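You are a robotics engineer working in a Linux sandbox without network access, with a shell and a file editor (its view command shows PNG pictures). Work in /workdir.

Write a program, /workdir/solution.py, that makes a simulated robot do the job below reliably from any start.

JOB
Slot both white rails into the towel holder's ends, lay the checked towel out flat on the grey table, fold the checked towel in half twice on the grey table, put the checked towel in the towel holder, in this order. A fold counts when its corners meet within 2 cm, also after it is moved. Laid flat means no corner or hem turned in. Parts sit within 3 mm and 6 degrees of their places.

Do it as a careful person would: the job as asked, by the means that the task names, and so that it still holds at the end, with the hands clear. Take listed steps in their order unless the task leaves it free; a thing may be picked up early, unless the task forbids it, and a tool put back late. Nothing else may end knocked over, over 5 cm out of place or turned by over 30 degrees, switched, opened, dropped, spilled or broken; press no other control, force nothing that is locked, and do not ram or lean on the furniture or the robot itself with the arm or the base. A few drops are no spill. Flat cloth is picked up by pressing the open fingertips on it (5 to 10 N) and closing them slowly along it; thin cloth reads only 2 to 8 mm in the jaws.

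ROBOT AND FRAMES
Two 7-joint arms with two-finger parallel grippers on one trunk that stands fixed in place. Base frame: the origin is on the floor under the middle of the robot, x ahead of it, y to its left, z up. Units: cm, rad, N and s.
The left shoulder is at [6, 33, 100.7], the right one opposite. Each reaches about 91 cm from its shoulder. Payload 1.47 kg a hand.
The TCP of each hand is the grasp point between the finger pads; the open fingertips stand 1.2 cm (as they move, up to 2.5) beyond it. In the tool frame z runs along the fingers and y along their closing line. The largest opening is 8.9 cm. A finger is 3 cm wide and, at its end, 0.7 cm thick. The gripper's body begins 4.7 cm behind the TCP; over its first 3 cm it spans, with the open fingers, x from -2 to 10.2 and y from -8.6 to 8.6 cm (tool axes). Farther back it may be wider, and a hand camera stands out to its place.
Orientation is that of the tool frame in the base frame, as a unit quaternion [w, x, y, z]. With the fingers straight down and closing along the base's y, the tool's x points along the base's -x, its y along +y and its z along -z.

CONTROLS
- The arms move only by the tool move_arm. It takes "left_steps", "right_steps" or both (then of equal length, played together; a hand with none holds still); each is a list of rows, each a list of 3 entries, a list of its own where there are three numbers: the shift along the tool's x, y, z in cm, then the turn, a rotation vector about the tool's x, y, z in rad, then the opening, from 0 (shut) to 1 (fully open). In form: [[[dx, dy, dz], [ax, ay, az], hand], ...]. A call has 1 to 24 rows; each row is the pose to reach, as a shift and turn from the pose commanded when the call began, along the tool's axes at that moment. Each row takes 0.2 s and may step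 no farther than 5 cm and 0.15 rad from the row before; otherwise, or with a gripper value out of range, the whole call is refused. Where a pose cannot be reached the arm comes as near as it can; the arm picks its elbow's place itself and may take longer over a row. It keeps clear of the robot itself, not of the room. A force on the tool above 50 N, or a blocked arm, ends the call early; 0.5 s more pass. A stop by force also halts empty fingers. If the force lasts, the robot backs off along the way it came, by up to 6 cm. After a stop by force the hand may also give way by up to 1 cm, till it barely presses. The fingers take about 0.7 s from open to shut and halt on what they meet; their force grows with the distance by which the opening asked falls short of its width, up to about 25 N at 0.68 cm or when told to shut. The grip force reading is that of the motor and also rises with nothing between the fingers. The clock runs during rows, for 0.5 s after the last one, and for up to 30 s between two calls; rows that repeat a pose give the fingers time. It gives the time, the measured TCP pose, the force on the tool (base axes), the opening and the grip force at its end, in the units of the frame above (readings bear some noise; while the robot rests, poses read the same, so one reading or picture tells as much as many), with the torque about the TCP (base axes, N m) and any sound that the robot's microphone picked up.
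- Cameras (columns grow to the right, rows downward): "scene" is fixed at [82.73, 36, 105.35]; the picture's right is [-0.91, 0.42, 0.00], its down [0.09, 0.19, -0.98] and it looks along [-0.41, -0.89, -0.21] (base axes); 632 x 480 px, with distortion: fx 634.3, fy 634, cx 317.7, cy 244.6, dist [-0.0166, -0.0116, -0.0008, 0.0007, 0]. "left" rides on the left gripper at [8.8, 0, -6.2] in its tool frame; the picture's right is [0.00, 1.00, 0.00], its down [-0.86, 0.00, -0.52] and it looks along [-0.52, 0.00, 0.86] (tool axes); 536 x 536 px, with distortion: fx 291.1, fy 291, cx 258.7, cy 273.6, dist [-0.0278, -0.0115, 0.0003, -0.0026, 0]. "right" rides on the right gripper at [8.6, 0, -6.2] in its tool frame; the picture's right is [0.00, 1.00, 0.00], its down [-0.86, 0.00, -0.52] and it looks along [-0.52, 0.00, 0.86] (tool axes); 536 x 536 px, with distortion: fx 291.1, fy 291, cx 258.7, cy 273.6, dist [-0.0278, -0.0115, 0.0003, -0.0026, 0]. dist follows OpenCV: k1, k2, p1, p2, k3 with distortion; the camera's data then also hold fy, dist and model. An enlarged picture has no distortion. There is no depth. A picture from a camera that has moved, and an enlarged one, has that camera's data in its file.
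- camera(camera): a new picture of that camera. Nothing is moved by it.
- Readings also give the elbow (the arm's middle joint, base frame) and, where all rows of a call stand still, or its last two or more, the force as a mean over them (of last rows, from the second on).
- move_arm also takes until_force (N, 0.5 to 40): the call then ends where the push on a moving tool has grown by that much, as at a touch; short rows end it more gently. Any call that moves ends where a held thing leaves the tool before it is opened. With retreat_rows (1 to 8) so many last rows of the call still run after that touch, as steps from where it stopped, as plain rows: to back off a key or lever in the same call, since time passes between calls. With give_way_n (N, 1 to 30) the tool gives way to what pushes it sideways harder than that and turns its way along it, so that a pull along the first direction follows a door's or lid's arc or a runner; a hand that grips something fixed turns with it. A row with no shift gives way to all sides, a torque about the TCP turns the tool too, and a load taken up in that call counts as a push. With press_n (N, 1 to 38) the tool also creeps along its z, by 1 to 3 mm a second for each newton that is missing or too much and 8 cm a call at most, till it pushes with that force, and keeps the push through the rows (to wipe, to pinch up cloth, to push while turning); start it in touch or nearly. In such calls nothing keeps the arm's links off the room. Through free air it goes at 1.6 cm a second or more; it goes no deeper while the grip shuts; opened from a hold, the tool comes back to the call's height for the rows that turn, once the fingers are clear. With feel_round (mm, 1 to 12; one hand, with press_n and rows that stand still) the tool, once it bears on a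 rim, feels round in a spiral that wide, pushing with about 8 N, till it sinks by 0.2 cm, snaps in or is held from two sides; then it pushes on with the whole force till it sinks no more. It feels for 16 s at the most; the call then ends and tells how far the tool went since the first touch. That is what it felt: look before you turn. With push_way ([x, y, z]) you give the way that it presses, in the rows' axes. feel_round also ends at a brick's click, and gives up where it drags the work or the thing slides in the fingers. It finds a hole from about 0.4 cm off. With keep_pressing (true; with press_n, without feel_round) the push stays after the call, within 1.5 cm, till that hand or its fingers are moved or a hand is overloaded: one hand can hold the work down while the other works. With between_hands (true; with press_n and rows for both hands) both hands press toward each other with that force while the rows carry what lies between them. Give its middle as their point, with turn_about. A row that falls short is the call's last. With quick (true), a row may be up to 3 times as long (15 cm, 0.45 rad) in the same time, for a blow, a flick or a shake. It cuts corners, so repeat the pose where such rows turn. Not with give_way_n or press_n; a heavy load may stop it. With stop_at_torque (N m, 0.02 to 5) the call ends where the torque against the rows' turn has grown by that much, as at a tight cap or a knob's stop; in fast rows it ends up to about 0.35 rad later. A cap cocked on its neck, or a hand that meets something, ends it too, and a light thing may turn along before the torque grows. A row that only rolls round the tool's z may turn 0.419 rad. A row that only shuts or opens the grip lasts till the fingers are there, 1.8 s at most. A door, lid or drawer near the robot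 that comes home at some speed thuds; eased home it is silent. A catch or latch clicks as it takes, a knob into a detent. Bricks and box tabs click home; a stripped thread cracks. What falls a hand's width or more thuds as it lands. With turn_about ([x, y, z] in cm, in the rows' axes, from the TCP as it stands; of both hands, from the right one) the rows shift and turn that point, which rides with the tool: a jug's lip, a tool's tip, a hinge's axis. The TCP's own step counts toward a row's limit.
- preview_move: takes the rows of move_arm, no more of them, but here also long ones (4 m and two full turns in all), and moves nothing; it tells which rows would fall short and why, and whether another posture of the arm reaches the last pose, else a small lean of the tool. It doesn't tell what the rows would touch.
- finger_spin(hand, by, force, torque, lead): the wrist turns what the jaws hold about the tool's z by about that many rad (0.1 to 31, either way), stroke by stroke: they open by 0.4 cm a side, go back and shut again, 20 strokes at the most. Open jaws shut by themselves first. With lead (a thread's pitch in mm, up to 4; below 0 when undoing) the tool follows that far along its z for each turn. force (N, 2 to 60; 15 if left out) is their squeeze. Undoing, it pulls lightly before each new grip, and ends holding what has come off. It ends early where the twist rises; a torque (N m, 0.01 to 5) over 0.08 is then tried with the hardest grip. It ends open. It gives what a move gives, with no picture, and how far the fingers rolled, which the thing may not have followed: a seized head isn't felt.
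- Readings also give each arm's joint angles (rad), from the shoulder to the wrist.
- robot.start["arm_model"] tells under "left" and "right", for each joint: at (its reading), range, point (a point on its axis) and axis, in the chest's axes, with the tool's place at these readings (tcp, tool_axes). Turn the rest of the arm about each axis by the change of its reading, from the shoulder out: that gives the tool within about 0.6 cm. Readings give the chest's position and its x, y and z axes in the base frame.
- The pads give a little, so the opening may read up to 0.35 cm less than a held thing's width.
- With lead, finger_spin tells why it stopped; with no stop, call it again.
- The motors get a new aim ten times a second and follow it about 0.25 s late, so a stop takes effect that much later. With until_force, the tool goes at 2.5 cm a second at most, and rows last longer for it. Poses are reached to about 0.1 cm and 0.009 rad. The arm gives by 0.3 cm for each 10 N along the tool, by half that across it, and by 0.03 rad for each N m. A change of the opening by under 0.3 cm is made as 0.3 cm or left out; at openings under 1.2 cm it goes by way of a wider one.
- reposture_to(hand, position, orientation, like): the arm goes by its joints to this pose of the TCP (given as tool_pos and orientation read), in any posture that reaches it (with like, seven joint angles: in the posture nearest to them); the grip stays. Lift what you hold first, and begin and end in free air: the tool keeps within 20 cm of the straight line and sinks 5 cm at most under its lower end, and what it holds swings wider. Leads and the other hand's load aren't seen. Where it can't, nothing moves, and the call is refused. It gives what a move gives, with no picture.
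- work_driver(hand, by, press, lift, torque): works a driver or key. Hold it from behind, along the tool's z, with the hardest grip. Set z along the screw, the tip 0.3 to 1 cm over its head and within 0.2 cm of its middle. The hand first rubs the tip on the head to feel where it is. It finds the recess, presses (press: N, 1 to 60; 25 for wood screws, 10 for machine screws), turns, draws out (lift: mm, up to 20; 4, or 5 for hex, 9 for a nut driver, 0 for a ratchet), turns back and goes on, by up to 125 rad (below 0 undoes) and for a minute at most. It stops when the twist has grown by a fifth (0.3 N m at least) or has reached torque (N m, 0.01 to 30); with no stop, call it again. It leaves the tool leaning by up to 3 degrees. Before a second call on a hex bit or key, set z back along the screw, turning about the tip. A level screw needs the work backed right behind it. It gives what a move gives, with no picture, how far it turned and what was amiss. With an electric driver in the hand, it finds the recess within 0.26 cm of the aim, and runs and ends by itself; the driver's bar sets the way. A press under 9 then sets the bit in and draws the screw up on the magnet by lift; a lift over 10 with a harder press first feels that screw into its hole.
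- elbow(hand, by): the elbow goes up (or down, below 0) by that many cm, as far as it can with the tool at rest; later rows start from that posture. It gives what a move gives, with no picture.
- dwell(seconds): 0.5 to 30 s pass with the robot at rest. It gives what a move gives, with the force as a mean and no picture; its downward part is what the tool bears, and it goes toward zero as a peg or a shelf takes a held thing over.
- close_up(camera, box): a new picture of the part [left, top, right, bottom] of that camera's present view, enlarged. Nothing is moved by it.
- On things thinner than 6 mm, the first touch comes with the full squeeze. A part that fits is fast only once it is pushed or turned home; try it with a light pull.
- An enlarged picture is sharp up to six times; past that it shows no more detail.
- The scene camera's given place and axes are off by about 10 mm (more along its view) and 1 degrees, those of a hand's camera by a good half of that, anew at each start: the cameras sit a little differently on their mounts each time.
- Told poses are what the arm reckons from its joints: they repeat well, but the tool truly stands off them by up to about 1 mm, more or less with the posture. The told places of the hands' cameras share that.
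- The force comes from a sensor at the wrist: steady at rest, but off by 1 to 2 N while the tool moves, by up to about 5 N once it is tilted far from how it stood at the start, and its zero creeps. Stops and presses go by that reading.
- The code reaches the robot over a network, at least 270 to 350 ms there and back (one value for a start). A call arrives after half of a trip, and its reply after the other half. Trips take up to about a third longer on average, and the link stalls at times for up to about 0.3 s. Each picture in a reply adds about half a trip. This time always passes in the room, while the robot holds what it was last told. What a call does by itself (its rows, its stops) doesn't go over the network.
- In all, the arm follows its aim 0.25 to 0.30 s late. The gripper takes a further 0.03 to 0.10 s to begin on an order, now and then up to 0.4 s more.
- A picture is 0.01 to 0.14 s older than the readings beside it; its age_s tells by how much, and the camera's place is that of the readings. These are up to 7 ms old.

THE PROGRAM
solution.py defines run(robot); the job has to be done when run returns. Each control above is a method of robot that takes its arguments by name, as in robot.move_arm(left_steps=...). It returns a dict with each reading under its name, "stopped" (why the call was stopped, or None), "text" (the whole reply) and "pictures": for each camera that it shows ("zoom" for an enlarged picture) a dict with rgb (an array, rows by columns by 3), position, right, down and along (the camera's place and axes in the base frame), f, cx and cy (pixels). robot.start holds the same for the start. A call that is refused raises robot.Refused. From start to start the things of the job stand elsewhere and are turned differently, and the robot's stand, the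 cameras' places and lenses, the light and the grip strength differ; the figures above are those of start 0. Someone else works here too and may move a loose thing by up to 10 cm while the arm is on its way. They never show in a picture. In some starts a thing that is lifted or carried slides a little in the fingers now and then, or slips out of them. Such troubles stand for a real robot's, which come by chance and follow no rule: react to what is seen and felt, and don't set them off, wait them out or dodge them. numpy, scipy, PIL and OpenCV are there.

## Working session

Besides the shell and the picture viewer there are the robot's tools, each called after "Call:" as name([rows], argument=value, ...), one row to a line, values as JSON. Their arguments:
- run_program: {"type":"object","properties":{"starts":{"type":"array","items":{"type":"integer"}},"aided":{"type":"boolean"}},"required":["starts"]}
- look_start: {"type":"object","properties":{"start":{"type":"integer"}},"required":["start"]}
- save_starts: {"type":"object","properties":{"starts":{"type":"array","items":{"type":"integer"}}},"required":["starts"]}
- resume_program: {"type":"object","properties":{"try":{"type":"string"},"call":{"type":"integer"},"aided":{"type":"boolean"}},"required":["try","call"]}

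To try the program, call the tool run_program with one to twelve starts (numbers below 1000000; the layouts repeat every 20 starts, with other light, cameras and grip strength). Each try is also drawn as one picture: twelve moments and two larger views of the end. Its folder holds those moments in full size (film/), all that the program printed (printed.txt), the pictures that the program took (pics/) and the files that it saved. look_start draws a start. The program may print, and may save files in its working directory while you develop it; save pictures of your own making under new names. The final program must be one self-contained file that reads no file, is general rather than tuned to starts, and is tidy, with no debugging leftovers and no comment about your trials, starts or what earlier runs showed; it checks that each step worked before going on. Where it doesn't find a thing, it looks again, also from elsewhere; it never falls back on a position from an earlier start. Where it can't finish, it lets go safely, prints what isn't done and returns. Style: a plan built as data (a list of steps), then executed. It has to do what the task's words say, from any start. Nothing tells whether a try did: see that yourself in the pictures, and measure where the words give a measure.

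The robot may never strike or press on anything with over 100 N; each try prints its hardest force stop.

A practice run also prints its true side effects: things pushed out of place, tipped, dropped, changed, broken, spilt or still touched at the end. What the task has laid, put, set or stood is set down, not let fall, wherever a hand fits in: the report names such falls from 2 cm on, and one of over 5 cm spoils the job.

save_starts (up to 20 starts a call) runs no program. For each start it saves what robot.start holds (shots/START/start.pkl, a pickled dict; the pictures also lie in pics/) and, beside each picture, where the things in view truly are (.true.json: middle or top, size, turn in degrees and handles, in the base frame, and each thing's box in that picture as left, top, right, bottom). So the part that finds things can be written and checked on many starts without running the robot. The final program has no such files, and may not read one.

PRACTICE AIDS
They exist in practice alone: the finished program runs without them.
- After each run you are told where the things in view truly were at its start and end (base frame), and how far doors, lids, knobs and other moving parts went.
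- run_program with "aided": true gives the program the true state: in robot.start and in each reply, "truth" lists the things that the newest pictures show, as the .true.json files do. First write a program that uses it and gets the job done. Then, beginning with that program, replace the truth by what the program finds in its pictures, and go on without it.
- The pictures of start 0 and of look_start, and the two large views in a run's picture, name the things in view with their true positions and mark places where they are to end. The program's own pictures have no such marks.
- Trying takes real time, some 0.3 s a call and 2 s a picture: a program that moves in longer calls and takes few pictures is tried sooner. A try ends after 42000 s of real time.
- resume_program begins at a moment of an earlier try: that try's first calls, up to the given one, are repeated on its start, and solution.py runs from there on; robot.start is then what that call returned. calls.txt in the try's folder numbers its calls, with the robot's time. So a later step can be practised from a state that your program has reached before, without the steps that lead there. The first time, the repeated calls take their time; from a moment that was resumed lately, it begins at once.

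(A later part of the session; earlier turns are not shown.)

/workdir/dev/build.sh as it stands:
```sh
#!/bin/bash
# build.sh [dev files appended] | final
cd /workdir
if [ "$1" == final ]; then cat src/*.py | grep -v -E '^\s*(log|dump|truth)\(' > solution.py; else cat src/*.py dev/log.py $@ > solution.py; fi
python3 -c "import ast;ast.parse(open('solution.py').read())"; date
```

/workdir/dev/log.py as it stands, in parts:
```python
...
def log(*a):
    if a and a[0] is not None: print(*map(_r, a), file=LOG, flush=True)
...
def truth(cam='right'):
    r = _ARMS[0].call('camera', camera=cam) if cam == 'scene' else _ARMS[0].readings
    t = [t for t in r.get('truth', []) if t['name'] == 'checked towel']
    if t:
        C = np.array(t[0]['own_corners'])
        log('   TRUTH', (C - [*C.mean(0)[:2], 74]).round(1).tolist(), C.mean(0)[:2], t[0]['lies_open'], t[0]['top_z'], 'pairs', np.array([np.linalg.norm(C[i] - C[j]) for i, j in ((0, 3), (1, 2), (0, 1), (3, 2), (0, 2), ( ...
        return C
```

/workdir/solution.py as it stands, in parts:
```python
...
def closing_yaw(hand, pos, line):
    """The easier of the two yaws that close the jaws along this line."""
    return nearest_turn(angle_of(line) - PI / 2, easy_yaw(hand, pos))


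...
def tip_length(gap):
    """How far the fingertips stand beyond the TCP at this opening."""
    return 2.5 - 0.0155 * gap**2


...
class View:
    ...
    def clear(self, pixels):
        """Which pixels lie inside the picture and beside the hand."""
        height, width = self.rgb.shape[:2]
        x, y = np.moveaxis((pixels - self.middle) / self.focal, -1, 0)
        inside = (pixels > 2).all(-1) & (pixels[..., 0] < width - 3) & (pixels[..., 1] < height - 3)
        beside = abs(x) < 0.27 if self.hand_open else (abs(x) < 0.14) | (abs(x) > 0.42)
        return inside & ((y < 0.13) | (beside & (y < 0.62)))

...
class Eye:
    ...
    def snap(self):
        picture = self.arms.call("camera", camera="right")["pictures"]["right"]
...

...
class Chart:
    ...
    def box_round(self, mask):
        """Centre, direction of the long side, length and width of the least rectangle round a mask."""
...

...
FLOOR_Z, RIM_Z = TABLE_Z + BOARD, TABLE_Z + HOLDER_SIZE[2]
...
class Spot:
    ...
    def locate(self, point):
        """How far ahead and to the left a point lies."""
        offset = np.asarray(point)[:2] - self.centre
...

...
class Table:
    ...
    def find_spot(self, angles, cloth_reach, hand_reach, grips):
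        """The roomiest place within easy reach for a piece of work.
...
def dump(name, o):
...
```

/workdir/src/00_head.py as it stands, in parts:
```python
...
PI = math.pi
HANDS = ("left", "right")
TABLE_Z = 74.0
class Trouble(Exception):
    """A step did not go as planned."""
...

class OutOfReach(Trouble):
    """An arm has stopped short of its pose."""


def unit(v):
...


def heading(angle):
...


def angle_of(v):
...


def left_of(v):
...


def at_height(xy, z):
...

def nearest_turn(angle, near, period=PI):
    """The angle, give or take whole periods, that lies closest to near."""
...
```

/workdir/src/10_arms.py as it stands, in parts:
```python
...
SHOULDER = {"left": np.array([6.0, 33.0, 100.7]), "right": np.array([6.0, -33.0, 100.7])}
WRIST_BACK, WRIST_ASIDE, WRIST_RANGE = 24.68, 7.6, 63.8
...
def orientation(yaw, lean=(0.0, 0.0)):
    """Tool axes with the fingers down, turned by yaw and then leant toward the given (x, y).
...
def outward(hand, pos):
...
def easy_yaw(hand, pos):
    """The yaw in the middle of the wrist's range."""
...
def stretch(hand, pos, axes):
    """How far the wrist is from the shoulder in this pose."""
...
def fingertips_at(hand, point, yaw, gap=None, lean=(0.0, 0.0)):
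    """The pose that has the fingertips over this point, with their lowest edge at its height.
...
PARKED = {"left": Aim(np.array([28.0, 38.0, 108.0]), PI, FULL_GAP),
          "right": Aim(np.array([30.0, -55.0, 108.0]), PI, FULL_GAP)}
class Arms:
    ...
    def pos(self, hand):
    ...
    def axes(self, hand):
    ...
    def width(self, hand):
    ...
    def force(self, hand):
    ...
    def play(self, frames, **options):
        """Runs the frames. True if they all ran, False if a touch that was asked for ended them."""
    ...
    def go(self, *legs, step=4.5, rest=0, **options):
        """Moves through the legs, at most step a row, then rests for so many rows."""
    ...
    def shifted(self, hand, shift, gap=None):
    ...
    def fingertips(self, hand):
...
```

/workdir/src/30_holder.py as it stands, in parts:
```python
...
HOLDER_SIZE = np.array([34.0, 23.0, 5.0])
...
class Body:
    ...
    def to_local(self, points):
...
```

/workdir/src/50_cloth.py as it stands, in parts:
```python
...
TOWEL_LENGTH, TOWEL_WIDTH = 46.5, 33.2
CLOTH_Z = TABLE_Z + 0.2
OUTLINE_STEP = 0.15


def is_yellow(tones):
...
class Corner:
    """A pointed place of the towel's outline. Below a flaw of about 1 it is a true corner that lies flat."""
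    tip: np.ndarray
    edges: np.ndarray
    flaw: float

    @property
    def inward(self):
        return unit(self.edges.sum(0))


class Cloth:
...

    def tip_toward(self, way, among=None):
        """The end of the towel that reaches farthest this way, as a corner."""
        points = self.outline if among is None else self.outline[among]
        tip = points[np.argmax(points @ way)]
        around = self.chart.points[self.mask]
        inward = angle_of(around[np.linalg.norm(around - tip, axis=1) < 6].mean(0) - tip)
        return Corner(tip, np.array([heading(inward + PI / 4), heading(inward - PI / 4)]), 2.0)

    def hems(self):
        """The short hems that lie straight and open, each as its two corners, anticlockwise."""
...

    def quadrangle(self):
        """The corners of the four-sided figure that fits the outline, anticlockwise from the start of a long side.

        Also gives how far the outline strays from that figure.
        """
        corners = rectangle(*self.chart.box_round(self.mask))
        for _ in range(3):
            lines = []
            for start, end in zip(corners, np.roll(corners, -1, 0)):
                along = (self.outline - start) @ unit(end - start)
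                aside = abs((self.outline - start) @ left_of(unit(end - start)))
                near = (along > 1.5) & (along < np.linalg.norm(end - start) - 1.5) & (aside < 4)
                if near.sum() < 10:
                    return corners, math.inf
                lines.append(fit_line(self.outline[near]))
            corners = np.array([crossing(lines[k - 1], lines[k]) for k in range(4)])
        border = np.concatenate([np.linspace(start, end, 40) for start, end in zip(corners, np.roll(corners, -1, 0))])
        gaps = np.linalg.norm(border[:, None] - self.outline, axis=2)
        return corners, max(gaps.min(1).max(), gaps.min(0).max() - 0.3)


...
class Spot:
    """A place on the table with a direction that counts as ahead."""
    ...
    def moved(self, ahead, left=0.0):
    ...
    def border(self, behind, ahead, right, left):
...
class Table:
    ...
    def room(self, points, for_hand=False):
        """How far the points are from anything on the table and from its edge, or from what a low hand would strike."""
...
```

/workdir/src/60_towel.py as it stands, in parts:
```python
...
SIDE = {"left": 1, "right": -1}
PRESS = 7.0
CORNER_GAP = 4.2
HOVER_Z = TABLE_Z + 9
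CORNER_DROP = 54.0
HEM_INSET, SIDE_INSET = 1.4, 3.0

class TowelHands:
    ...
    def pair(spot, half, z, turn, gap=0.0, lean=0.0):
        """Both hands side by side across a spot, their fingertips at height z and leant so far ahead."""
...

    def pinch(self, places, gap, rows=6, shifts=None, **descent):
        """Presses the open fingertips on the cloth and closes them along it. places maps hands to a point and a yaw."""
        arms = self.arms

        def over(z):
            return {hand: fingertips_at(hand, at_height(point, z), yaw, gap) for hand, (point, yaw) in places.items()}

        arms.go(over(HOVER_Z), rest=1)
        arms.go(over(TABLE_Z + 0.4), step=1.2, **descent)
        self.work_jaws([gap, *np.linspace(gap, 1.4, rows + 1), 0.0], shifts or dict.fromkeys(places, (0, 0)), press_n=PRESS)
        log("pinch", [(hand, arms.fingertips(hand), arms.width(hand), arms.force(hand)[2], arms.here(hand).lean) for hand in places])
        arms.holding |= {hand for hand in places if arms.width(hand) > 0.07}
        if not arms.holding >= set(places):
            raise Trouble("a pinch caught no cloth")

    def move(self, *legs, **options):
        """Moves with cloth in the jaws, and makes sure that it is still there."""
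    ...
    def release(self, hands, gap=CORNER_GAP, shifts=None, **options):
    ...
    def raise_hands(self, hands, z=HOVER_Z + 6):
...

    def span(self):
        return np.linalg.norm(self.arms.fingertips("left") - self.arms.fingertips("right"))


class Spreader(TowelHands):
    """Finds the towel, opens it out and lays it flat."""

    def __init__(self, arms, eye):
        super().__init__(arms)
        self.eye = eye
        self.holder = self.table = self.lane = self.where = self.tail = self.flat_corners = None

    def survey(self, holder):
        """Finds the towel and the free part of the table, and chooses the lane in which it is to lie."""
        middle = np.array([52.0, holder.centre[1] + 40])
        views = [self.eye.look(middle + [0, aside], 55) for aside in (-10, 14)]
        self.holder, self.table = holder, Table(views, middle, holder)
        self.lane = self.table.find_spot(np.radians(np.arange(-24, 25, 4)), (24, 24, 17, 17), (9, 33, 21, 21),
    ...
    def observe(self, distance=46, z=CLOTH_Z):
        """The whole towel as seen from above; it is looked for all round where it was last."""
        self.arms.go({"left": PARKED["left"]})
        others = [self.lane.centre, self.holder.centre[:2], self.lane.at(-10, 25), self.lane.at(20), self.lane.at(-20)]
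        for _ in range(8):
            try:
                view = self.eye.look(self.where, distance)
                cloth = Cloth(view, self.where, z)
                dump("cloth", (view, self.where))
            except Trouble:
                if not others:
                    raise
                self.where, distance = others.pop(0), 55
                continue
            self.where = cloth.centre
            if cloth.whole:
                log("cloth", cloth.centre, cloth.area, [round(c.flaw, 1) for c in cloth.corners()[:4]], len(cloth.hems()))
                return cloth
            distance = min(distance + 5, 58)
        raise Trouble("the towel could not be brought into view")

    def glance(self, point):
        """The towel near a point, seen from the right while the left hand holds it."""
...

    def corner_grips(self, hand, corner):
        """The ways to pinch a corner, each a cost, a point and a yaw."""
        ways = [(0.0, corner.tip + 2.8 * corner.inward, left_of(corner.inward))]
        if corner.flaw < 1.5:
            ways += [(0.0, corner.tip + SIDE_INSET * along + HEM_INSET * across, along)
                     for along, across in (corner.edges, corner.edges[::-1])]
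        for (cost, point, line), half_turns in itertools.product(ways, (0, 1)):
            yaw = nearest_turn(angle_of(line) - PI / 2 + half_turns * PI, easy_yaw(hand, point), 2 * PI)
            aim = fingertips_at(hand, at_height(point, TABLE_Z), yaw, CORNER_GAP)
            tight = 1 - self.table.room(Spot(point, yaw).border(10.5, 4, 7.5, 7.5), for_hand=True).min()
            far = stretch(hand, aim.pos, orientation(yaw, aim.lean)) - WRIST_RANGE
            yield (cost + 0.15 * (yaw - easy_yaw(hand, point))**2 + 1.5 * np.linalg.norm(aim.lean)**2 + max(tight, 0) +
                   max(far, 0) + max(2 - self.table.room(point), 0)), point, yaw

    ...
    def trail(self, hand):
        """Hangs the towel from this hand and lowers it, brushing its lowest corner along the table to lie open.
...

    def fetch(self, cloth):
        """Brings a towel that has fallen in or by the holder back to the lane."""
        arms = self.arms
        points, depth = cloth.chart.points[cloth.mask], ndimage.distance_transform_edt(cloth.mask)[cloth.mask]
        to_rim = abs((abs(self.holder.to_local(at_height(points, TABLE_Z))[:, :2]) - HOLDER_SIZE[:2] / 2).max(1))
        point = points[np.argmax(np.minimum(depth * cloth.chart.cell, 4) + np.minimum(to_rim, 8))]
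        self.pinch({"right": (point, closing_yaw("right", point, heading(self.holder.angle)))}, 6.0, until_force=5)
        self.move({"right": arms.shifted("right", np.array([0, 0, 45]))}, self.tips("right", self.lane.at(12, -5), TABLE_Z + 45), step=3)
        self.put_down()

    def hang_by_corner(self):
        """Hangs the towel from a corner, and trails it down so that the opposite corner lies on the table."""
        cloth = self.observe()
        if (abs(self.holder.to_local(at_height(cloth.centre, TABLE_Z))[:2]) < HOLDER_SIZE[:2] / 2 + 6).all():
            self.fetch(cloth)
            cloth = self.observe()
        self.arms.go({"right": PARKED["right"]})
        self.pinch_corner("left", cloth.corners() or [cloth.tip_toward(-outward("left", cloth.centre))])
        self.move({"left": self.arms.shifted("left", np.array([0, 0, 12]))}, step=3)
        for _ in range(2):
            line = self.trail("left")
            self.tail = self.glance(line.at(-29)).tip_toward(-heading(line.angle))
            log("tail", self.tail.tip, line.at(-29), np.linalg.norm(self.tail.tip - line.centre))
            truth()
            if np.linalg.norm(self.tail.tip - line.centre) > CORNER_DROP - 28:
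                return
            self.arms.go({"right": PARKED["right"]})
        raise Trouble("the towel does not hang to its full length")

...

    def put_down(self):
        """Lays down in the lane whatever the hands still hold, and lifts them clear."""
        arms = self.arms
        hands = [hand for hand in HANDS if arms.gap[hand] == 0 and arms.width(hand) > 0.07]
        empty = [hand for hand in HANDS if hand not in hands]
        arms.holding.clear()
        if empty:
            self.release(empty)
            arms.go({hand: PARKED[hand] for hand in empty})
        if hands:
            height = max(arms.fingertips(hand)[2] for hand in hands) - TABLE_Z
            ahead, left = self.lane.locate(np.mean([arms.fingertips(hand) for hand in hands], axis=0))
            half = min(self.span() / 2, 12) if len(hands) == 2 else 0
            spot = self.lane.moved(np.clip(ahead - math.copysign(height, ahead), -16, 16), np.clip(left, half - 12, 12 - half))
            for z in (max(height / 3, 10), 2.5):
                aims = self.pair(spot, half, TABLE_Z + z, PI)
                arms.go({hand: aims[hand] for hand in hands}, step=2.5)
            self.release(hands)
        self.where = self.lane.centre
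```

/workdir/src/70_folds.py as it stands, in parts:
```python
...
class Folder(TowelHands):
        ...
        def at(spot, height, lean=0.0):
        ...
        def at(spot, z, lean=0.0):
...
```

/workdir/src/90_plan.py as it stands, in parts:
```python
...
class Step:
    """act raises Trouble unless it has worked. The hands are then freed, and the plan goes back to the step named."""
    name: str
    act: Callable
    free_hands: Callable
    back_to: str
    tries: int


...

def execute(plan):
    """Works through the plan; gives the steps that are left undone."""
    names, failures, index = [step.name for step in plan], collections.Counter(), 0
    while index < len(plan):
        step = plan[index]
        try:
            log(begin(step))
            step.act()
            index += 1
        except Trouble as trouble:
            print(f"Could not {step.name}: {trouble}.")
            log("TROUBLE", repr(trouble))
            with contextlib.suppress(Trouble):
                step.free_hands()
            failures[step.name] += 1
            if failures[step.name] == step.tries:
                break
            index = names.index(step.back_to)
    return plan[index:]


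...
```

View /workdir/tmp/m.png

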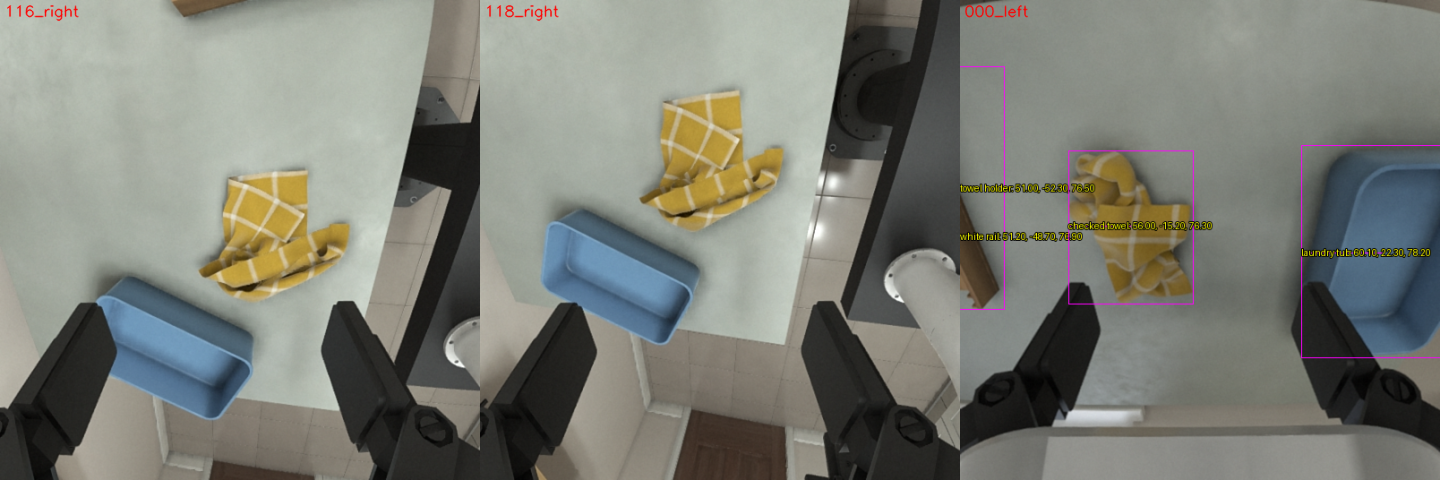

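View /workdir/runs/037_start108/film.png

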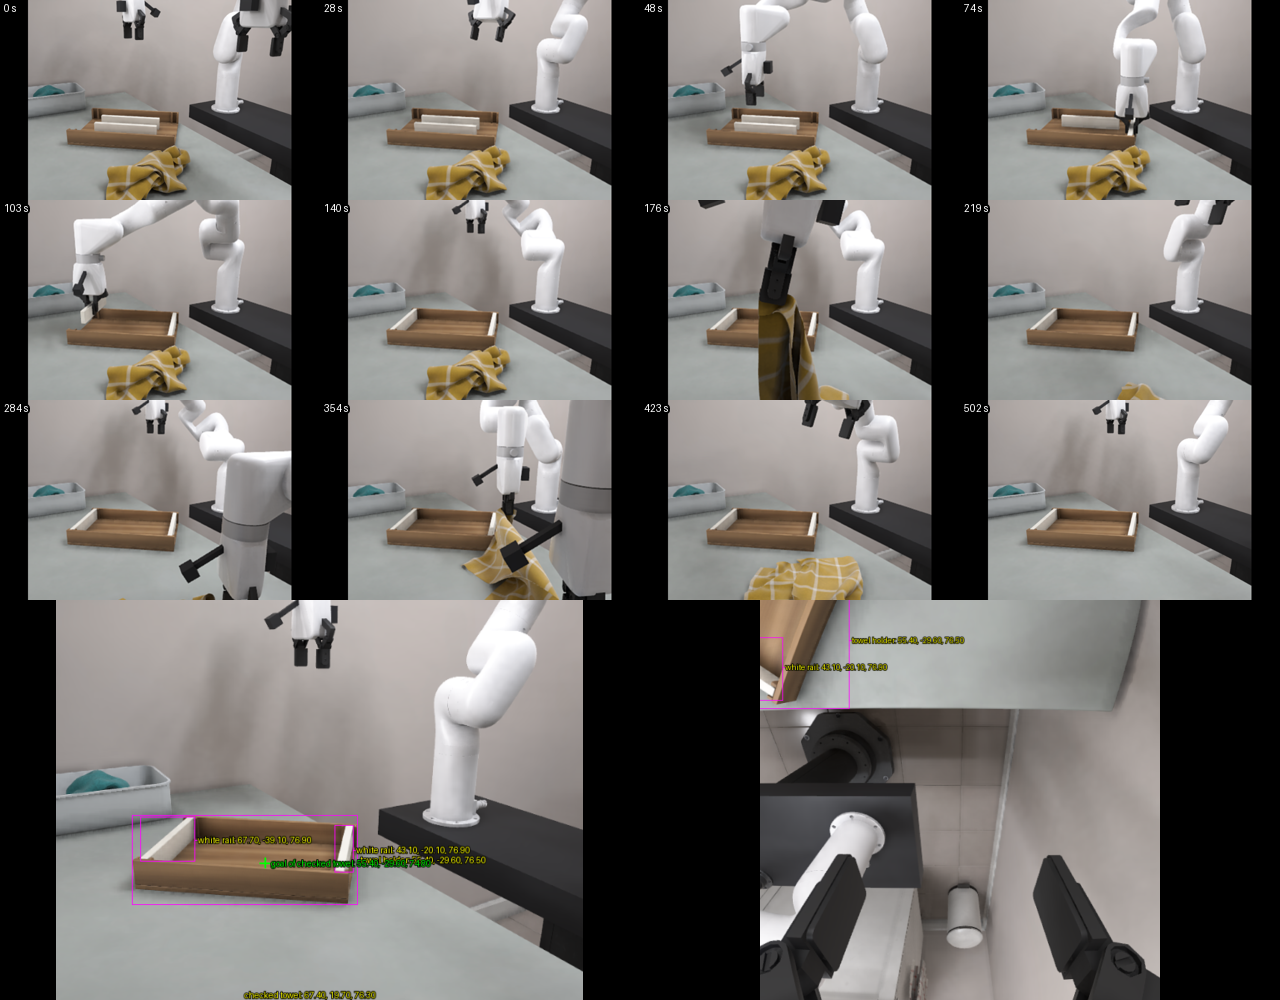

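```bash
cd /workdir; python3 - <<'E'
p='src/00_head.py'; s=open(p).read()
s=s.replace('''class OutOfReach(Trouble):''','''class Missed(Trouble):
    """The jaws have shut without what they were to take."""


class OutOfReach(Trouble):''')
open(p,'w').write(s)

p='src/50_cloth.py'; s=open(p).read()
a=s.index("    def tip_toward"); b=s.index("    def quadrangle")
s=s[:a]+'''    def tip_toward(self, way):
        """The end of the towel that reaches farthest this way, as a corner."""
        tip = self.outline[np.argmax(self.outline @ way)]
        for corner in self.corners():
            if corner.flaw < TRUE_CORNER and np.linalg.norm(corner.tip - tip) < 2:
                return corner
        around = self.chart.points[self.mask]
        inward = angle_of(around[np.linalg.norm(around - tip, axis=1) < 6].mean(0) - tip)
        return Corner(tip, np.array([heading(inward - PI / 4), heading(inward + PI / 4)]), 2.0)

'''+s[b:]
s=s.replace("OUTLINE_STEP = 0.15\n","OUTLINE_STEP = 0.15\nTRUE_CORNER = 1.5\n")
s=s.replace('''    """A pointed place of the towel's outline. Below a flaw of about 1 it is a true corner that lies flat."""''','''    """A pointed place of the towel's outline; its edges lead anticlockwise and clockwise from the tip.

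    The lower the flaw, the more it looks like a true corner that lies flat.
    """''')
open(p,'w').write(s)

p='src/60_towel.py'; s=open(p).read()
s=s.replace('''        arms.holding |= {hand for hand in places if arms.width(hand) > 0.07}
        if not arms.holding >= set(places):
            raise Trouble("a pinch caught no cloth")
''','''        if min(arms.width(hand) for hand in places) < least:
            self.release(list(places), gap, shifts and {hand: -shift for hand, shift in shifts.items()})
            raise Missed("a pinch caught too little cloth")
        arms.holding |= set(places)
''')
s=s.replace("def pinch(self, places, gap, rows=6, shifts=None, **descent):","def pinch(self, places, gap, rows=6, shifts=None, least=0.17, **descent):")
s=s.replace('''    def span(self):
        return np.linalg.norm(self.arms.fingertips("left") - self.arms.fingertips("right"))
''','''    def span(self):
        return np.linalg.norm(self.arms.fingertips("left") - self.arms.fingertips("right"))

    def tauten(self, spot, z, widest):
        """Draws the hands apart till the cloth between them pulls; gives half of a span that is just short of that."""
        self.move(self.pair(spot, widest, z, PI), step=0.5, until_force=4)
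        log("taut", self.span(), self.arms.force("left"), self.arms.force("right"))
        return self.span() / 2 - 0.5

    def shake(self, way):
        """Shakes the hanging towel to and fro, so that corners caught in its folds fall out."""
        start = {hand: (self.arms.pos(hand), self.arms.axes(hand)) for hand in self.arms.holding}
        truth('scene')
        self.arms.play([{hand: (pos + at_height(swing * way, 0), axes, 0.0) for hand, (pos, axes) in start.items()}
                        for swing in (5, -5) * 4 + (0,) * 6], quick=True)
        truth('scene')
''')
s=s.replace("round(c.flaw, 1) for c in cloth.corners()[:4]], len(cloth.hems()))","round(c.flaw, 1) for c in cloth.corners()[:4]])")
a=s.index("    def corner_grips"); b=s.index("    def fetch")
s=s[:a]+'''    def corner_grips(self, hand, corner, depth):
        """The ways to pinch a corner, so much deeper than a hem is taken; each is a cost, a point and a yaw."""
        ways = [(corner.tip + SIDE_INSET * depth * corner.inward, left_of(corner.inward))]
        if corner.flaw < TRUE_CORNER:
            ways += [(corner.tip + depth * (SIDE_INSET * along + HEM_INSET * across), along)
                     for along, across in (corner.edges, corner.edges[::-1])]
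        for (point, line), half_turns in itertools.product(ways, (0, 1)):
            yaw = nearest_turn(angle_of(line) - PI / 2 + half_turns * PI, easy_yaw(hand, point), 2 * PI)
            aim = fingertips_at(hand, at_height(point, TABLE_Z), yaw, CORNER_GAP)
            tight = 1 - self.table.room(Spot(point, yaw).border(10.5, 4, 7.5, 7.5), for_hand=True).min()
            far = stretch(hand, aim.pos, orientation(yaw, aim.lean)) - WRIST_RANGE
            yield (0.15 * (yaw - easy_yaw(hand, point))**2 + 1.5 * np.linalg.norm(aim.lean)**2 + max(tight, 0) +
                   max(far, 0) + max(2 - self.table.room(point), 0)), point, yaw

    def pinch_corner(self, hand, corners, look_again):
        """Pinches the handiest of the corners; after a miss it looks again and reaches deeper."""
        for depth in (1.2, 1.45, 1.7):
            _, point, yaw = min(((2 * corner.flaw + cost, point, yaw) for corner in corners or look_again()
                                 for cost, point, yaw in self.corner_grips(hand, corner, depth)), key=lambda way: way[0])
            with contextlib.suppress(Missed):
                return self.pinch({hand: (point, yaw)}, CORNER_GAP)
            corners = None
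        raise Trouble("the towel's corner cannot be pinched")

    def tips(self, hand, point, z):
        return {hand: fingertips_at(hand, at_height(point, z), self.lane.angle + PI, 0.0)}

'''+s[b:]
a=s.index("    def hang_by_corner"); b=s.index("    def put_down")
s=s[:a]+'''    def heap_corners(self):
        """The corners of the towel as it lies; one that has just trailed lowest is sure to be a true one."""
        cloth = self.observe()
        if (abs(self.holder.to_local(at_height(cloth.centre, TABLE_Z))[:2]) < HOLDER_SIZE[:2] / 2 + 6).all():
            self.fetch(cloth)
            cloth = self.observe()
        self.arms.go({"right": PARKED["right"]})
        corners = cloth.corners() or [cloth.tip_toward(-outward("left", cloth.centre))]
        trailed = [corner for corner in corners if self.tail and np.linalg.norm(corner.tip - self.tail.tip) < 3]
        return trailed or corners

    def find_tail(self):
        self.tail = self.glance(self.trail.at(-29)).tip_toward(-heading(self.trail.angle))
        log("tail", self.tail.tip, self.tail.flaw, np.linalg.norm(self.tail.tip - self.trail.centre))
        truth()
        return [self.tail]

    def hang_by_corner(self):
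        """Hangs the towel from a corner, and lowers it so that the opposite corner brushes along the table."""
        self.pinch_corner("left", None, self.heap_corners)
        self.trail = line = Spot(self.lane.at(-9, -3), self.lane.angle + 1.1).moved(26)
        self.move({"left": self.arms.shifted("left", np.array([0, 0, 12]))},
                  self.tips("left", line.at(-39), TABLE_Z + CORNER_DROP + 3), step=3, rest=1)
        self.shake(left_of(outward("left", line.at(-39))))
        self.move(self.tips("left", line.at(-37), TABLE_Z + CORNER_DROP), self.tips("left", line.at(-22), TABLE_Z + CORNER_DROP - 6),
                  self.tips("left", line.centre, TABLE_Z + 28), step=2.5)
        if np.linalg.norm(self.find_tail()[0].tip - line.centre) < 21:
            raise Trouble("the towel does not hang to its full length")

    def stretch_diagonal(self):
        """Takes the opposite corner too, and stretches the towel so that the other two corners hang apart."""
        spot = self.lane
        self.pinch_corner("right", [self.tail], self.find_tail)
        self.tail = None
        self.move({"right": self.arms.shifted("right", np.array([0, 0, 8]))}, self.pair(spot, 18, TABLE_Z + 32, PI), step=3)
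        half = self.tauten(spot, TABLE_Z + 32, 26)
        self.move(self.pair(spot.moved(9), half, TABLE_Z + 30, PI), step=2, rest=3)
        self.move(self.pair(spot.moved(7), half, TABLE_Z + 27, PI), self.pair(spot.moved(-3), half, TABLE_Z + 22, PI),
                  self.pair(spot.moved(-14), half, TABLE_Z + 11, PI), step=2.5)
        self.move(self.tips("right", spot.at(-15, -11), TABLE_Z + 2), step=2.5)
        self.release(["right"])
        self.where = spot.at(3, half - 16)

    def next_corners(self):
        cloth = self.glance(self.where)
        corners = [corner for corner in cloth.corners() if np.linalg.norm(corner.tip - self.where) < 10]
        truth()
        log("next corner", [(c.tip, c.flaw) for c in cloth.corners()[:3]], self.where)
        if not corners:
            raise Trouble("no corner lies beside the held one")
        return corners

    def lay_roughly(self):
        """Takes the corner next to the left hand's, and lays the towel down so that its other end lies open."""
        self.pinch_corner("right", None, self.next_corners)
        self.move({"right": self.arms.shifted("right", np.array([0, 0, 10]))}, self.pair(self.lane.moved(-5), 10.5, TABLE_Z + 22, PI), step=3)
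        self.lay_back(self.hang_by_hem(10.5))

    def hang_by_hem(self, half):
        """Lifts the towel clear by both hands, stretches it and shakes it out; gives half the hands' span."""
        spot = self.lane.moved(-8)
        self.move(self.pair(spot, half, HANG_Z, PI), step=3)
        half = self.tauten(spot, HANG_Z, 14.5)
        self.move(self.pair(spot, half, HANG_Z, PI))
        self.shake(heading(spot.angle))
        return half

    def lay_back(self, half):
        """Lays the hanging towel down toward the robot; what does not fit in the lane piles up at its near end."""
        lane = self.lane
        start = max(ahead for ahead in range(-20, 27) if all(
            np.linalg.norm(lane.at(ahead, SIDE[hand] * half) - SHOULDER[hand][:2]) < 78 for hand in HANDS))
        run = min(start + 7, 38)
        path = [(start - 2, 46), (start - 13, 40), (start - 13 - run, 40 - run), (start - 13 - run + min(38 - run, 6), 2)]
        self.move(self.pair(lane.moved(start), half, HANG_Z, PI), step=2.5, rest=3)
        truth('scene')
        self.move(*[self.pair(lane.moved(ahead), half, TABLE_Z + height, PI) for ahead, height in path], step=2.5)
        self.release(HANDS)
        self.where = lane.moved(start - 10 - run / 2).centre

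    def lay_away(self, half):
        """Lays the hanging towel down away from the robot, in the direction in which the held hem points."""
        start = self.lane.moved(-TOWEL_LENGTH / 2)

        def along(*path):
            return [self.pair(start.moved(ahead), half, TABLE_Z + height, PI) for ahead, height in path]

        self.move(*along((-9, HANG_Z - TABLE_Z)), step=2, rest=3)
        truth('scene')
        self.move(*along((-7, 46.5), (3, 41), (41, 2.5)), step=2.5)
        self.move(*along((45, 0.6)), step=1.2)
        self.release(HANDS, shifts={hand: SIDE[hand] * CORNER_GAP / 2 * left_of(heading(start.angle)) for hand in HANDS})
        self.where = self.lane.centre

    def relay(self, cloth):
        """Lifts the towel by its far end. If that is an open hem it is laid out; else it is turned end for end."""
        corners = {hand: cloth.tip_toward(heading(self.lane.angle + SIDE[hand] * PI / 4)) for hand in HANDS}
        across = corners["left"].tip - corners["right"].tip
        spot = Spot((corners["left"].tip + corners["right"].tip) / 2, angle_of(across) - PI / 2)
        if np.linalg.norm(across) < 25 or math.cos(spot.angle - self.lane.angle) < 0.8:
            raise Trouble("the towel's far end does not lie open")
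        edges = {hand: corners[hand].edges[::-SIDE[hand]] for hand in HANDS}
        is_hem = np.linalg.norm(across) < TOWEL_WIDTH + 1.5 and all(
            corners[hand].flaw < TRUE_CORNER and abs(edges[hand][0] @ unit(across)) > 0.85 for hand in HANDS)
        log("far end", is_hem, np.linalg.norm(across), [(c.tip, c.flaw) for c in corners.values()])
        places, shifts = {}, {}
        for hand in HANDS:
            hem, side = edges[hand] if is_hem else (-SIDE[hand] * unit(across), -heading(spot.angle))
            point = corners[hand].tip + (SIDE_INSET * hem + HEM_INSET * side if is_hem else 4 * corners[hand].inward)
            places[hand], shifts[hand] = (point, angle_of(hem) - SIDE[hand] * PI / 2), is_hem * CORNER_GAP / 2 * hem
        self.arms.go(self.pair(spot, np.linalg.norm(across) / 2, HOVER_Z + 12, PI, CORNER_GAP))
        self.pinch(places, CORNER_GAP, shifts=shifts)
        half = min(self.span() / 2, 11)
        self.move(self.pair(spot.moved(-5), half, TABLE_Z + 12, PI), step=3)
        (self.lay_away if is_hem else self.lay_back)(self.hang_by_hem(half))

    def is_flat(self, cloth):
        corners, stray = cloth.quadrangle()
        sides = np.linalg.norm(corners - np.roll(corners, -1, 0), axis=1)
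        log("flat?", sides, stray, cloth.area / (TOWEL_LENGTH * TOWEL_WIDTH), corners.ravel())
        return stray < 1.1 and (abs(sides - [TOWEL_LENGTH, TOWEL_WIDTH] * 2) < [1.3, 2.2] * 2).all()

    def lay_flat(self):
        """Lays the towel down again and again, till it is seen to be flat."""
        for _ in range(6):
            cloth = self.observe()
            truth()
            if self.is_flat(cloth):
                self.flat_corners = cloth.quadrangle()[0]
                return
            with contextlib.suppress(Missed):
                self.relay(cloth)
        raise Trouble("the towel does not come to lie flat")

'''+s[b:]
s=s.replace("CORNER_DROP = 54.0\n","CORNER_DROP = 53.0\nHANG_Z = TABLE_Z + 50\n")
s=s.replace("self.holder = self.table = self.lane = self.where = self.tail = self.flat_corners = None","self.holder = self.table = self.lane = self.where = self.trail = self.tail = self.flat_corners = None")
open(p,'w').write(s)
E
sed -i "s/'tail', /'tail', 'trail', /" dev/log.py
sed -i '/hems()/d' dev/t11.py
cat > dev/u2.py <<'E'
_make_plan = make_plan
def make_plan(arms):
    plan = [replace(s, tries=min(s.tries, 2)) for s in _make_plan(arms) if 'rail' not in s.name]
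    return plan[:[s.name for s in plan].index('look at the holder again')]
E
grep -n "def fold" -A32 src/70_folds.py | head -60
```

```text
40:    def fold(self, fold):
41-        arms = self.arms
42-        crease, half, flap = self.crease()
43-        self.landing = self.spreader.table.find_spot(
44-            np.radians(fold.landing_angles), (flap / 2 + 1, flap / 2 + 4, half, half), fold.hand_reach,
45-            ((flap / 2, half), (flap / 2, -half)))
46-        crease, half, drop = crease.moved(fold.bias), half - fold.inset, flap - fold.gap / 2
47-        arms.go(self.pair(crease, half + 4, HOVER_Z + 12, fold.turn, fold.gap))
48-        self.pinch({hand: (crease.at(0, SIDE[hand] * half), crease.angle + fold.turn) for hand in HANDS}, fold.gap, fold.rows)
49-        truth('scene')
50-
51-        def at(spot, height, lean=0.0):
52-            return self.pair(spot, half, TABLE_Z + height, fold.turn, 0.0, lean)
53-
54-        self.move(at(crease, drop + 6), step=2.5)
55-        if min(arms.width(hand) for hand in HANDS) < fold.least_hold:
56-            raise Trouble("a pinch has lost a layer of the towel")
57-        end = self.landing.moved(-drop / 2)
58-        start = end.moved(drop + 9)
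59-        way = [Spot(crease.centre + share * (start.centre - crease.centre), crease.angle + share * (start.angle - crease.angle))
60-               for share in np.linspace(0, 1, 5)[1:]]
61-        self.move(*[at(spot, drop + 6) for spot in way], step=2, rest=3)
62-        truth('scene')
63-        self.move(at(end.moved(drop + 7), drop + 2), at(end.moved(drop - 3), drop - 3, fold.lean / 3),
64-                  at(end.moved(3), fold.end_height + 2, fold.lean), at(end, fold.end_height, fold.lean), step=2)
65-        truth('scene')
66-        self.withdraw(HANDS)
67-        self.spreader.where = self.landing.centre
68-
69-    def withdraw(self, hands, gap=1.6):
70-        """Opens the jaws a little and draws the fingers back off the cloth."""
71-        arms = self.arms
72-        arms.holding.clear()
--
87:    def fold_once(self):
88-        self.corners = self.spreader.flat_corners
89-        self.fold(FIRST_FOLD)
90-        self.check(TOWEL_WIDTH, TOWEL_LENGTH / 2, TABLE_Z + 0.4)
91-
92:    def fold_again(self):
93-        self.fold(SECOND_FOLD)
94-        self.check(TOWEL_LENGTH / 2, TOWEL_WIDTH / 2, TABLE_Z + 0.8)
95-
96-    def scoop(self, edge):
97-        """Gathers all layers at an edge into the right hand: one finger pins them, the other comes in from outside."""
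98-        arms, gap = self.arms, SCOOP["depth"] + SCOOP["outside"]
99-        inward = heading(edge.angle)
100-        yaw, point = closing_yaw("right", edge.centre, inward), edge.at(SCOOP["depth"] - gap / 2)
101-        for z, step in ((HOVER_Z, 4.5), (TABLE_Z + 0.7, 1.2)):
102-            arms.go({"right": fingertips_at("right", at_height(point, z), yaw, gap, SCOOP["tilt"] * inward)}, step=step, rest=1)
103-        pos, axes = arms.pos("right"), arms.axes("right")
104-        arms.play([{"right": (pos, axes, gap)}] * 4, press_n=PRESS)
105-        pos, axes = arms.pos("right"), arms.axes("right")
106-        arms.play([{"right": (pos + at_height(inward * (gap - max(now, 0.8)) / 2, tip_length(now) - tip_length(gap)), axes, now)}
107-                   for now in [*np.linspace(gap, 1.4, 11)[1:], 0.0]], press_n=PRESS)
108-        log("scoop", arms.fingertips("right"), arms.width("right"))
109-        if arms.width("right") < 0.6:
110-            raise Trouble("the jaws did not catch all layers of the folded towel")
111-        arms.holding.add("right")
112-        return yaw - edge.angle
```

```bash
cd /workdir; sed -i 's/flat_corners/corners/g' src/60_towel.py; cat > src/70_folds.py <<'E'
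# ---------------------------------------------------------------- folding and stowing the towel

@dataclass
class Fold:
    """How a fold is made: the hands pinch the crease at both ends, lift it and lay it down toward the robot.

    turn is the hands' yaw against the way ahead, and bias moves the crease toward the flap that ends on top.
    """
    gap: float
    rows: int
    turn: float
    bias: float
    least_hold: float
    landing_angles: tuple
    hand_reach: tuple
    lean: float = 0.6
    end_height: float = 1.0
    inset: float = 1.8


FIRST_FOLD = Fold(5.0, 5, PI / 2, 0.4, 0.17, (40, 45, 50), (22, 21, 18, 20))
SECOND_FOLD = Fold(8.0, 1, 3 * PI / 2, 0.0, 0.3, (-45, -35, -25), (18, 9, 13, 21))
SCOOP = {"depth": 5.5, "outside": 1.5, "tilt": 0.06, "side": 1, "lean": 0.45, "end_height": 1.8}


class Folder(TowelHands):
    """Folds the flat towel twice and carries it to the holder."""

    def __init__(self, arms, spreader, work):
        super().__init__(arms)
        self.spreader, self.work = spreader, work
        self.landing = None

    def crease(self, fold):
        """The line that halves the towel's long sides, as a spot, with half its length and the flaps' length."""
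        corners = self.spreader.corners
        ends = (corners[[0, 2]] + corners[[1, 3]]) / 2
        flap = np.linalg.norm(corners[[0, 2]] - corners[[1, 3]], axis=1).mean() / 2
        crease = Spot(ends.mean(0), nearest_turn(angle_of(ends[1] - ends[0]) - PI / 2, 0))
        return crease.moved(fold.bias), np.linalg.norm(ends[1] - ends[0]) / 2, flap

    def pinch_crease(self, fold):
        crease, half, _ = self.crease(fold)
        self.arms.go(self.pair(crease, half + 2, HOVER_Z + 12, fold.turn, fold.gap))
        self.pinch({hand: (crease.at(0, SIDE[hand] * (half - fold.inset)), crease.angle + fold.turn) for hand in HANDS},
                   fold.gap, fold.rows, least=fold.least_hold)
        truth('scene')

    def fold(self, fold):
        crease, half, flap = self.crease(fold)
        self.landing = self.spreader.table.find_spot(
            np.radians(fold.landing_angles), (flap / 2 + 1, flap / 2 + 4, half, half), fold.hand_reach,
            ((flap / 2, half), (flap / 2, -half)))
        drop = flap - fold.gap / 2

        def at(spot, height, lean=0.0):
            return self.pair(spot, half - fold.inset, TABLE_Z + height, fold.turn, 0.0, lean)

        self.move(at(crease, drop + 6), step=2.5)
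        truth('scene')
        if min(self.arms.width(hand) for hand in HANDS) < fold.least_hold:
            raise Trouble("a pinch has lost a layer of the towel")
        end = self.landing.moved(-drop / 2)
        start = end.moved(drop + 9)
        way = [Spot(crease.centre + share * (start.centre - crease.centre), crease.angle + share * (start.angle - crease.angle))
               for share in np.linspace(0, 1, 5)[1:]]
        self.move(*[at(spot, drop + 6) for spot in way], step=2, rest=3)
        truth('scene')
        self.move(at(end.moved(drop + 7), drop + 2), at(end.moved(drop - 3), drop - 3, fold.lean / 3),
                  at(end.moved(3), fold.end_height + 2, fold.lean), at(end, fold.end_height, fold.lean), step=2)
        self.withdraw(HANDS)
        self.spreader.where = self.landing.centre

    def withdraw(self, hands, gap=1.6):
        """Opens the jaws a little and draws the fingers back off the cloth."""
        arms = self.arms
        arms.holding.clear()
        arms.go({hand: arms.shifted(hand, 0, gap) for hand in hands})
        arms.go({hand: arms.shifted(hand, -6 * arms.axes(hand)[:, 2]) for hand in hands}, step=1)
        self.raise_hands(hands)

    def check(self, length, width, z):
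        cloth = self.spreader.observe(36, z)
        corners, stray = cloth.quadrangle()
        self.spreader.corners = corners
        sides = np.linalg.norm(corners - np.roll(corners, -1, 0), axis=1)
        box = cloth.chart.box_round(cloth.mask)
        log("folded", sides, stray, box[2:], corners.ravel())
        truth()
        if stray > 3 or box[2] > length + 3 or box[3] > width + 3:
            raise Trouble("the towel's corners do not meet")

    def open_edge(self):
        """The middle of the folded towel's short edge where the hems lie, facing inward, and the towel's length."""
        corners = self.spreader.corners
        ends = sorted((corners[[1, 3]] + corners[[2, 0]]) / 2, key=lambda end: -SCOOP["side"] * self.landing.locate(end)[1])
        return Spot(ends[0], angle_of(ends[1] - ends[0])), np.linalg.norm(ends[1] - ends[0])

    def scoop(self):
        """Gathers all layers at an edge into the right hand: one finger pins them, the other comes in from outside."""
        arms, gap, edge = self.arms, SCOOP["depth"] + SCOOP["outside"], self.open_edge()[0]
        inward = heading(edge.angle)
        yaw, point = closing_yaw("right", edge.centre, inward), edge.at(SCOOP["depth"] - gap / 2)
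        for z, step in ((HOVER_Z, 4.5), (TABLE_Z + 0.7, 1.2)):
            arms.go({"right": fingertips_at("right", at_height(point, z), yaw, gap, SCOOP["tilt"] * inward)}, step=step, rest=1)
        pos, axes = arms.pos("right"), arms.axes("right")
        arms.play([{"right": (pos, axes, gap)}] * 4, press_n=PRESS)
        pos, axes = arms.pos("right"), arms.axes("right")
        arms.play([{"right": (pos + at_height(inward * (gap - max(now, 0.8)) / 2, tip_length(now) - tip_length(gap)), axes, now)}
                   for now in [*np.linspace(gap, 1.4, 11)[1:], 0.0]], press_n=PRESS)
        log("scoop", arms.fingertips("right"), arms.width("right"))
        truth('scene')
        if arms.width("right") < 0.44:
            self.release(["right"], gap, {"right": -gap / 2 * inward})
            raise Missed("the jaws did not catch all layers of the folded towel")
        arms.holding.add("right")

    def stow(self):
        arms, holder = self.arms, self.work.holder
        edge, length = self.open_edge()
        turn, drop = closing_yaw("right", edge.centre, heading(edge.angle)) - edge.angle, length - SCOOP["depth"]

        def at(spot, z, lean=0.0):
            return {"right": fingertips_at("right", at_height(spot.centre, z), spot.angle + turn, 0.0, lean * heading(spot.angle))}

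        self.move(at(edge.moved(SCOOP["depth"] + 4), TABLE_Z + 9), at(edge.moved(length - 2), RIM_Z + drop + 4), step=2)
        truth('scene')
        angle = nearest_turn(holder.angle + turn, easy_yaw("right", holder.centre)) - turn
        end = Spot(holder.centre[:2], angle).moved(SCOOP["depth"] - length / 2)
        self.move(at(end.moved(drop + 8), RIM_Z + drop + 4), step=2.5, rest=3)
        truth('scene')
        dump("carry", (self.spreader.eye.snap(), holder))
        self.move(at(end.moved(drop + 7), RIM_Z + drop - 1), at(end.moved(drop - 4), FLOOR_Z + drop - 2, SCOOP["lean"] / 3),
                  at(end.moved(3), FLOOR_Z + SCOOP["end_height"] + 2, SCOOP["lean"]), at(end, FLOOR_Z + SCOOP["end_height"], SCOOP["lean"]), step=2)
        truth('scene')
        log("stow force", arms.force("right"))
        self.withdraw(["right"], 2.5)
        self.spreader.where = holder.centre[:2]


E
python3 - <<'E'
p='src/90_plan.py'; s=open(p).read()
a=s.index("    return [\n"); b=s.index("def execute")
s=s[:a]+'''    rails, hang, flat = "find the rails", "hang the towel by a corner", "lay the towel flat"
    check_half, check_quarter = "see that the first fold meets", "see that the second fold meets"
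    half, quarter = (TOWEL_WIDTH, TOWEL_LENGTH / 2), (TOWEL_LENGTH / 2, TOWEL_WIDTH / 2)
    return [
        Step("take the hands aside", partial(arms.go, PARKED), clear),
        Step("calibrate the camera", work.calibrate, clear),
        Step(rails, work.inspect, clear),
        Step("slot the first rail", partial(work.fill, 1), clear, rails, 6),
        Step("slot the second rail", partial(work.fill, 2), clear, rails, 6),
        Step("find room on the table", lambda: spreader.survey(work.holder), clear),
        Step(hang, spreader.hang_by_corner, put_down, hang, 8),
        Step("stretch its diagonal", spreader.stretch_diagonal, put_down, hang, 6),
        Step("lay it down by a hem", spreader.lay_roughly, put_down, hang, 6),
        Step(flat, spreader.lay_flat, put_down, hang, 6),
        Step("pinch its middle", partial(folder.pinch_crease, FIRST_FOLD), clear, flat),
        Step("fold it in half", partial(folder.fold, FIRST_FOLD), put_down, hang),
        Step(check_half, partial(folder.check, *half, TABLE_Z + 0.4), clear, hang),
        Step("pinch its new middle", partial(folder.pinch_crease, SECOND_FOLD), clear, check_half),
        Step("fold it in half again", partial(folder.fold, SECOND_FOLD), put_down, hang),
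        Step("look at the holder again", work.confirm, clear, rails),
        Step(check_quarter, partial(folder.check, *quarter, TABLE_Z + 0.8), clear, hang),
        Step("take up the folded towel", folder.scoop, clear, check_quarter),
        Step("lay it in the holder", folder.stow, put_down, hang),
        Step("see that it lies folded in the holder", partial(folder.check, *quarter, FLOOR_Z + 0.8), clear, hang),
        Step("take the hands clear", clear, clear),
    ]


'''+s[b:]
s=s.replace('''    back_to: str
    tries: int
''','''    back_to: str = None
    tries: int = 4
''').replace("index = names.index(step.back_to)","index = names.index(step.back_to or step.name)")
s=s.replace('''The hands are then freed, and the plan goes back to the step named."""''','''The hands are then freed, and it or an earlier step is done again."""''')
open(p,'w').write(s)
E
cat > dev/u2.py <<'E'
_make_plan = make_plan
def make_plan(arms):
    plan = [replace(s, tries=min(s.tries, 2)) for s in _make_plan(arms) if 'rail' not in s.name and 'holder again' not in s.name]
    plan = [replace(s, tries=1) if 'fold' in s.name else s for s in plan]
    return plan[:[s.name for s in plan].index('take up the folded towel')]
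E
bash dev/build.sh dev/u2.py; cat > dev/undef.py <<'E'
import ast,builtins,sys
t=ast.parse(open('/workdir/solution.py').read())
names=set(dir(builtins))
for n in ast.walk(t):
    if isinstance(n,(ast.FunctionDef,ast.ClassDef)): names.add(n.name)
    elif isinstance(n,ast.arg): names.add(n.arg)
    elif isinstance(n,ast.Name) and not isinstance(n.ctx,ast.Load): names.add(n.id)
    elif isinstance(n,ast.alias): names.add((n.asname or n.name).split('.')[0])
    elif isinstance(n,ast.ExceptHandler) and n.name: names.add(n.name)
used={n.id for n in ast.walk(t) if isinstance(n,ast.Name) and isinstance(n.ctx,ast.Load)}
attrs={n.attr for n in ast.walk(t) if isinstance(n,ast.Attribute)}
print('undefined',used-names)
defs={n.name for n in ast.walk(t) if isinstance(n,(ast.FunctionDef,ast.ClassDef))}|{x.id for n in t.body if isinstance(n,ast.Assign) for tt in n.targets for x in ast.walk(tt) if isinstance(x,ast.Name)}
print('unused',{d for d in defs-used-attrs if not d.startswith('__')})
selfs={n.attr for n in ast.walk(t) if isinstance(n,ast.Attribute) and isinstance(n.value,ast.Name) and n.value.id in('self','spreader','folder','work','arms','cloth')}
stored={n.attr for n in ast.walk(t) if isinstance(n,ast.Attribute) and isinstance(n.ctx,ast.Store)}|{n.target.id for n in ast.walk(t) if isinstance(n,ast.AnnAssign)}
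print('unknown attrs',selfs-stored-defs)
E
python3 dev/undef.py
```

```text
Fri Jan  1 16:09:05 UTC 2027
undefined set()
unused {'can_go', 'restore'}
unknown attrs set()
```

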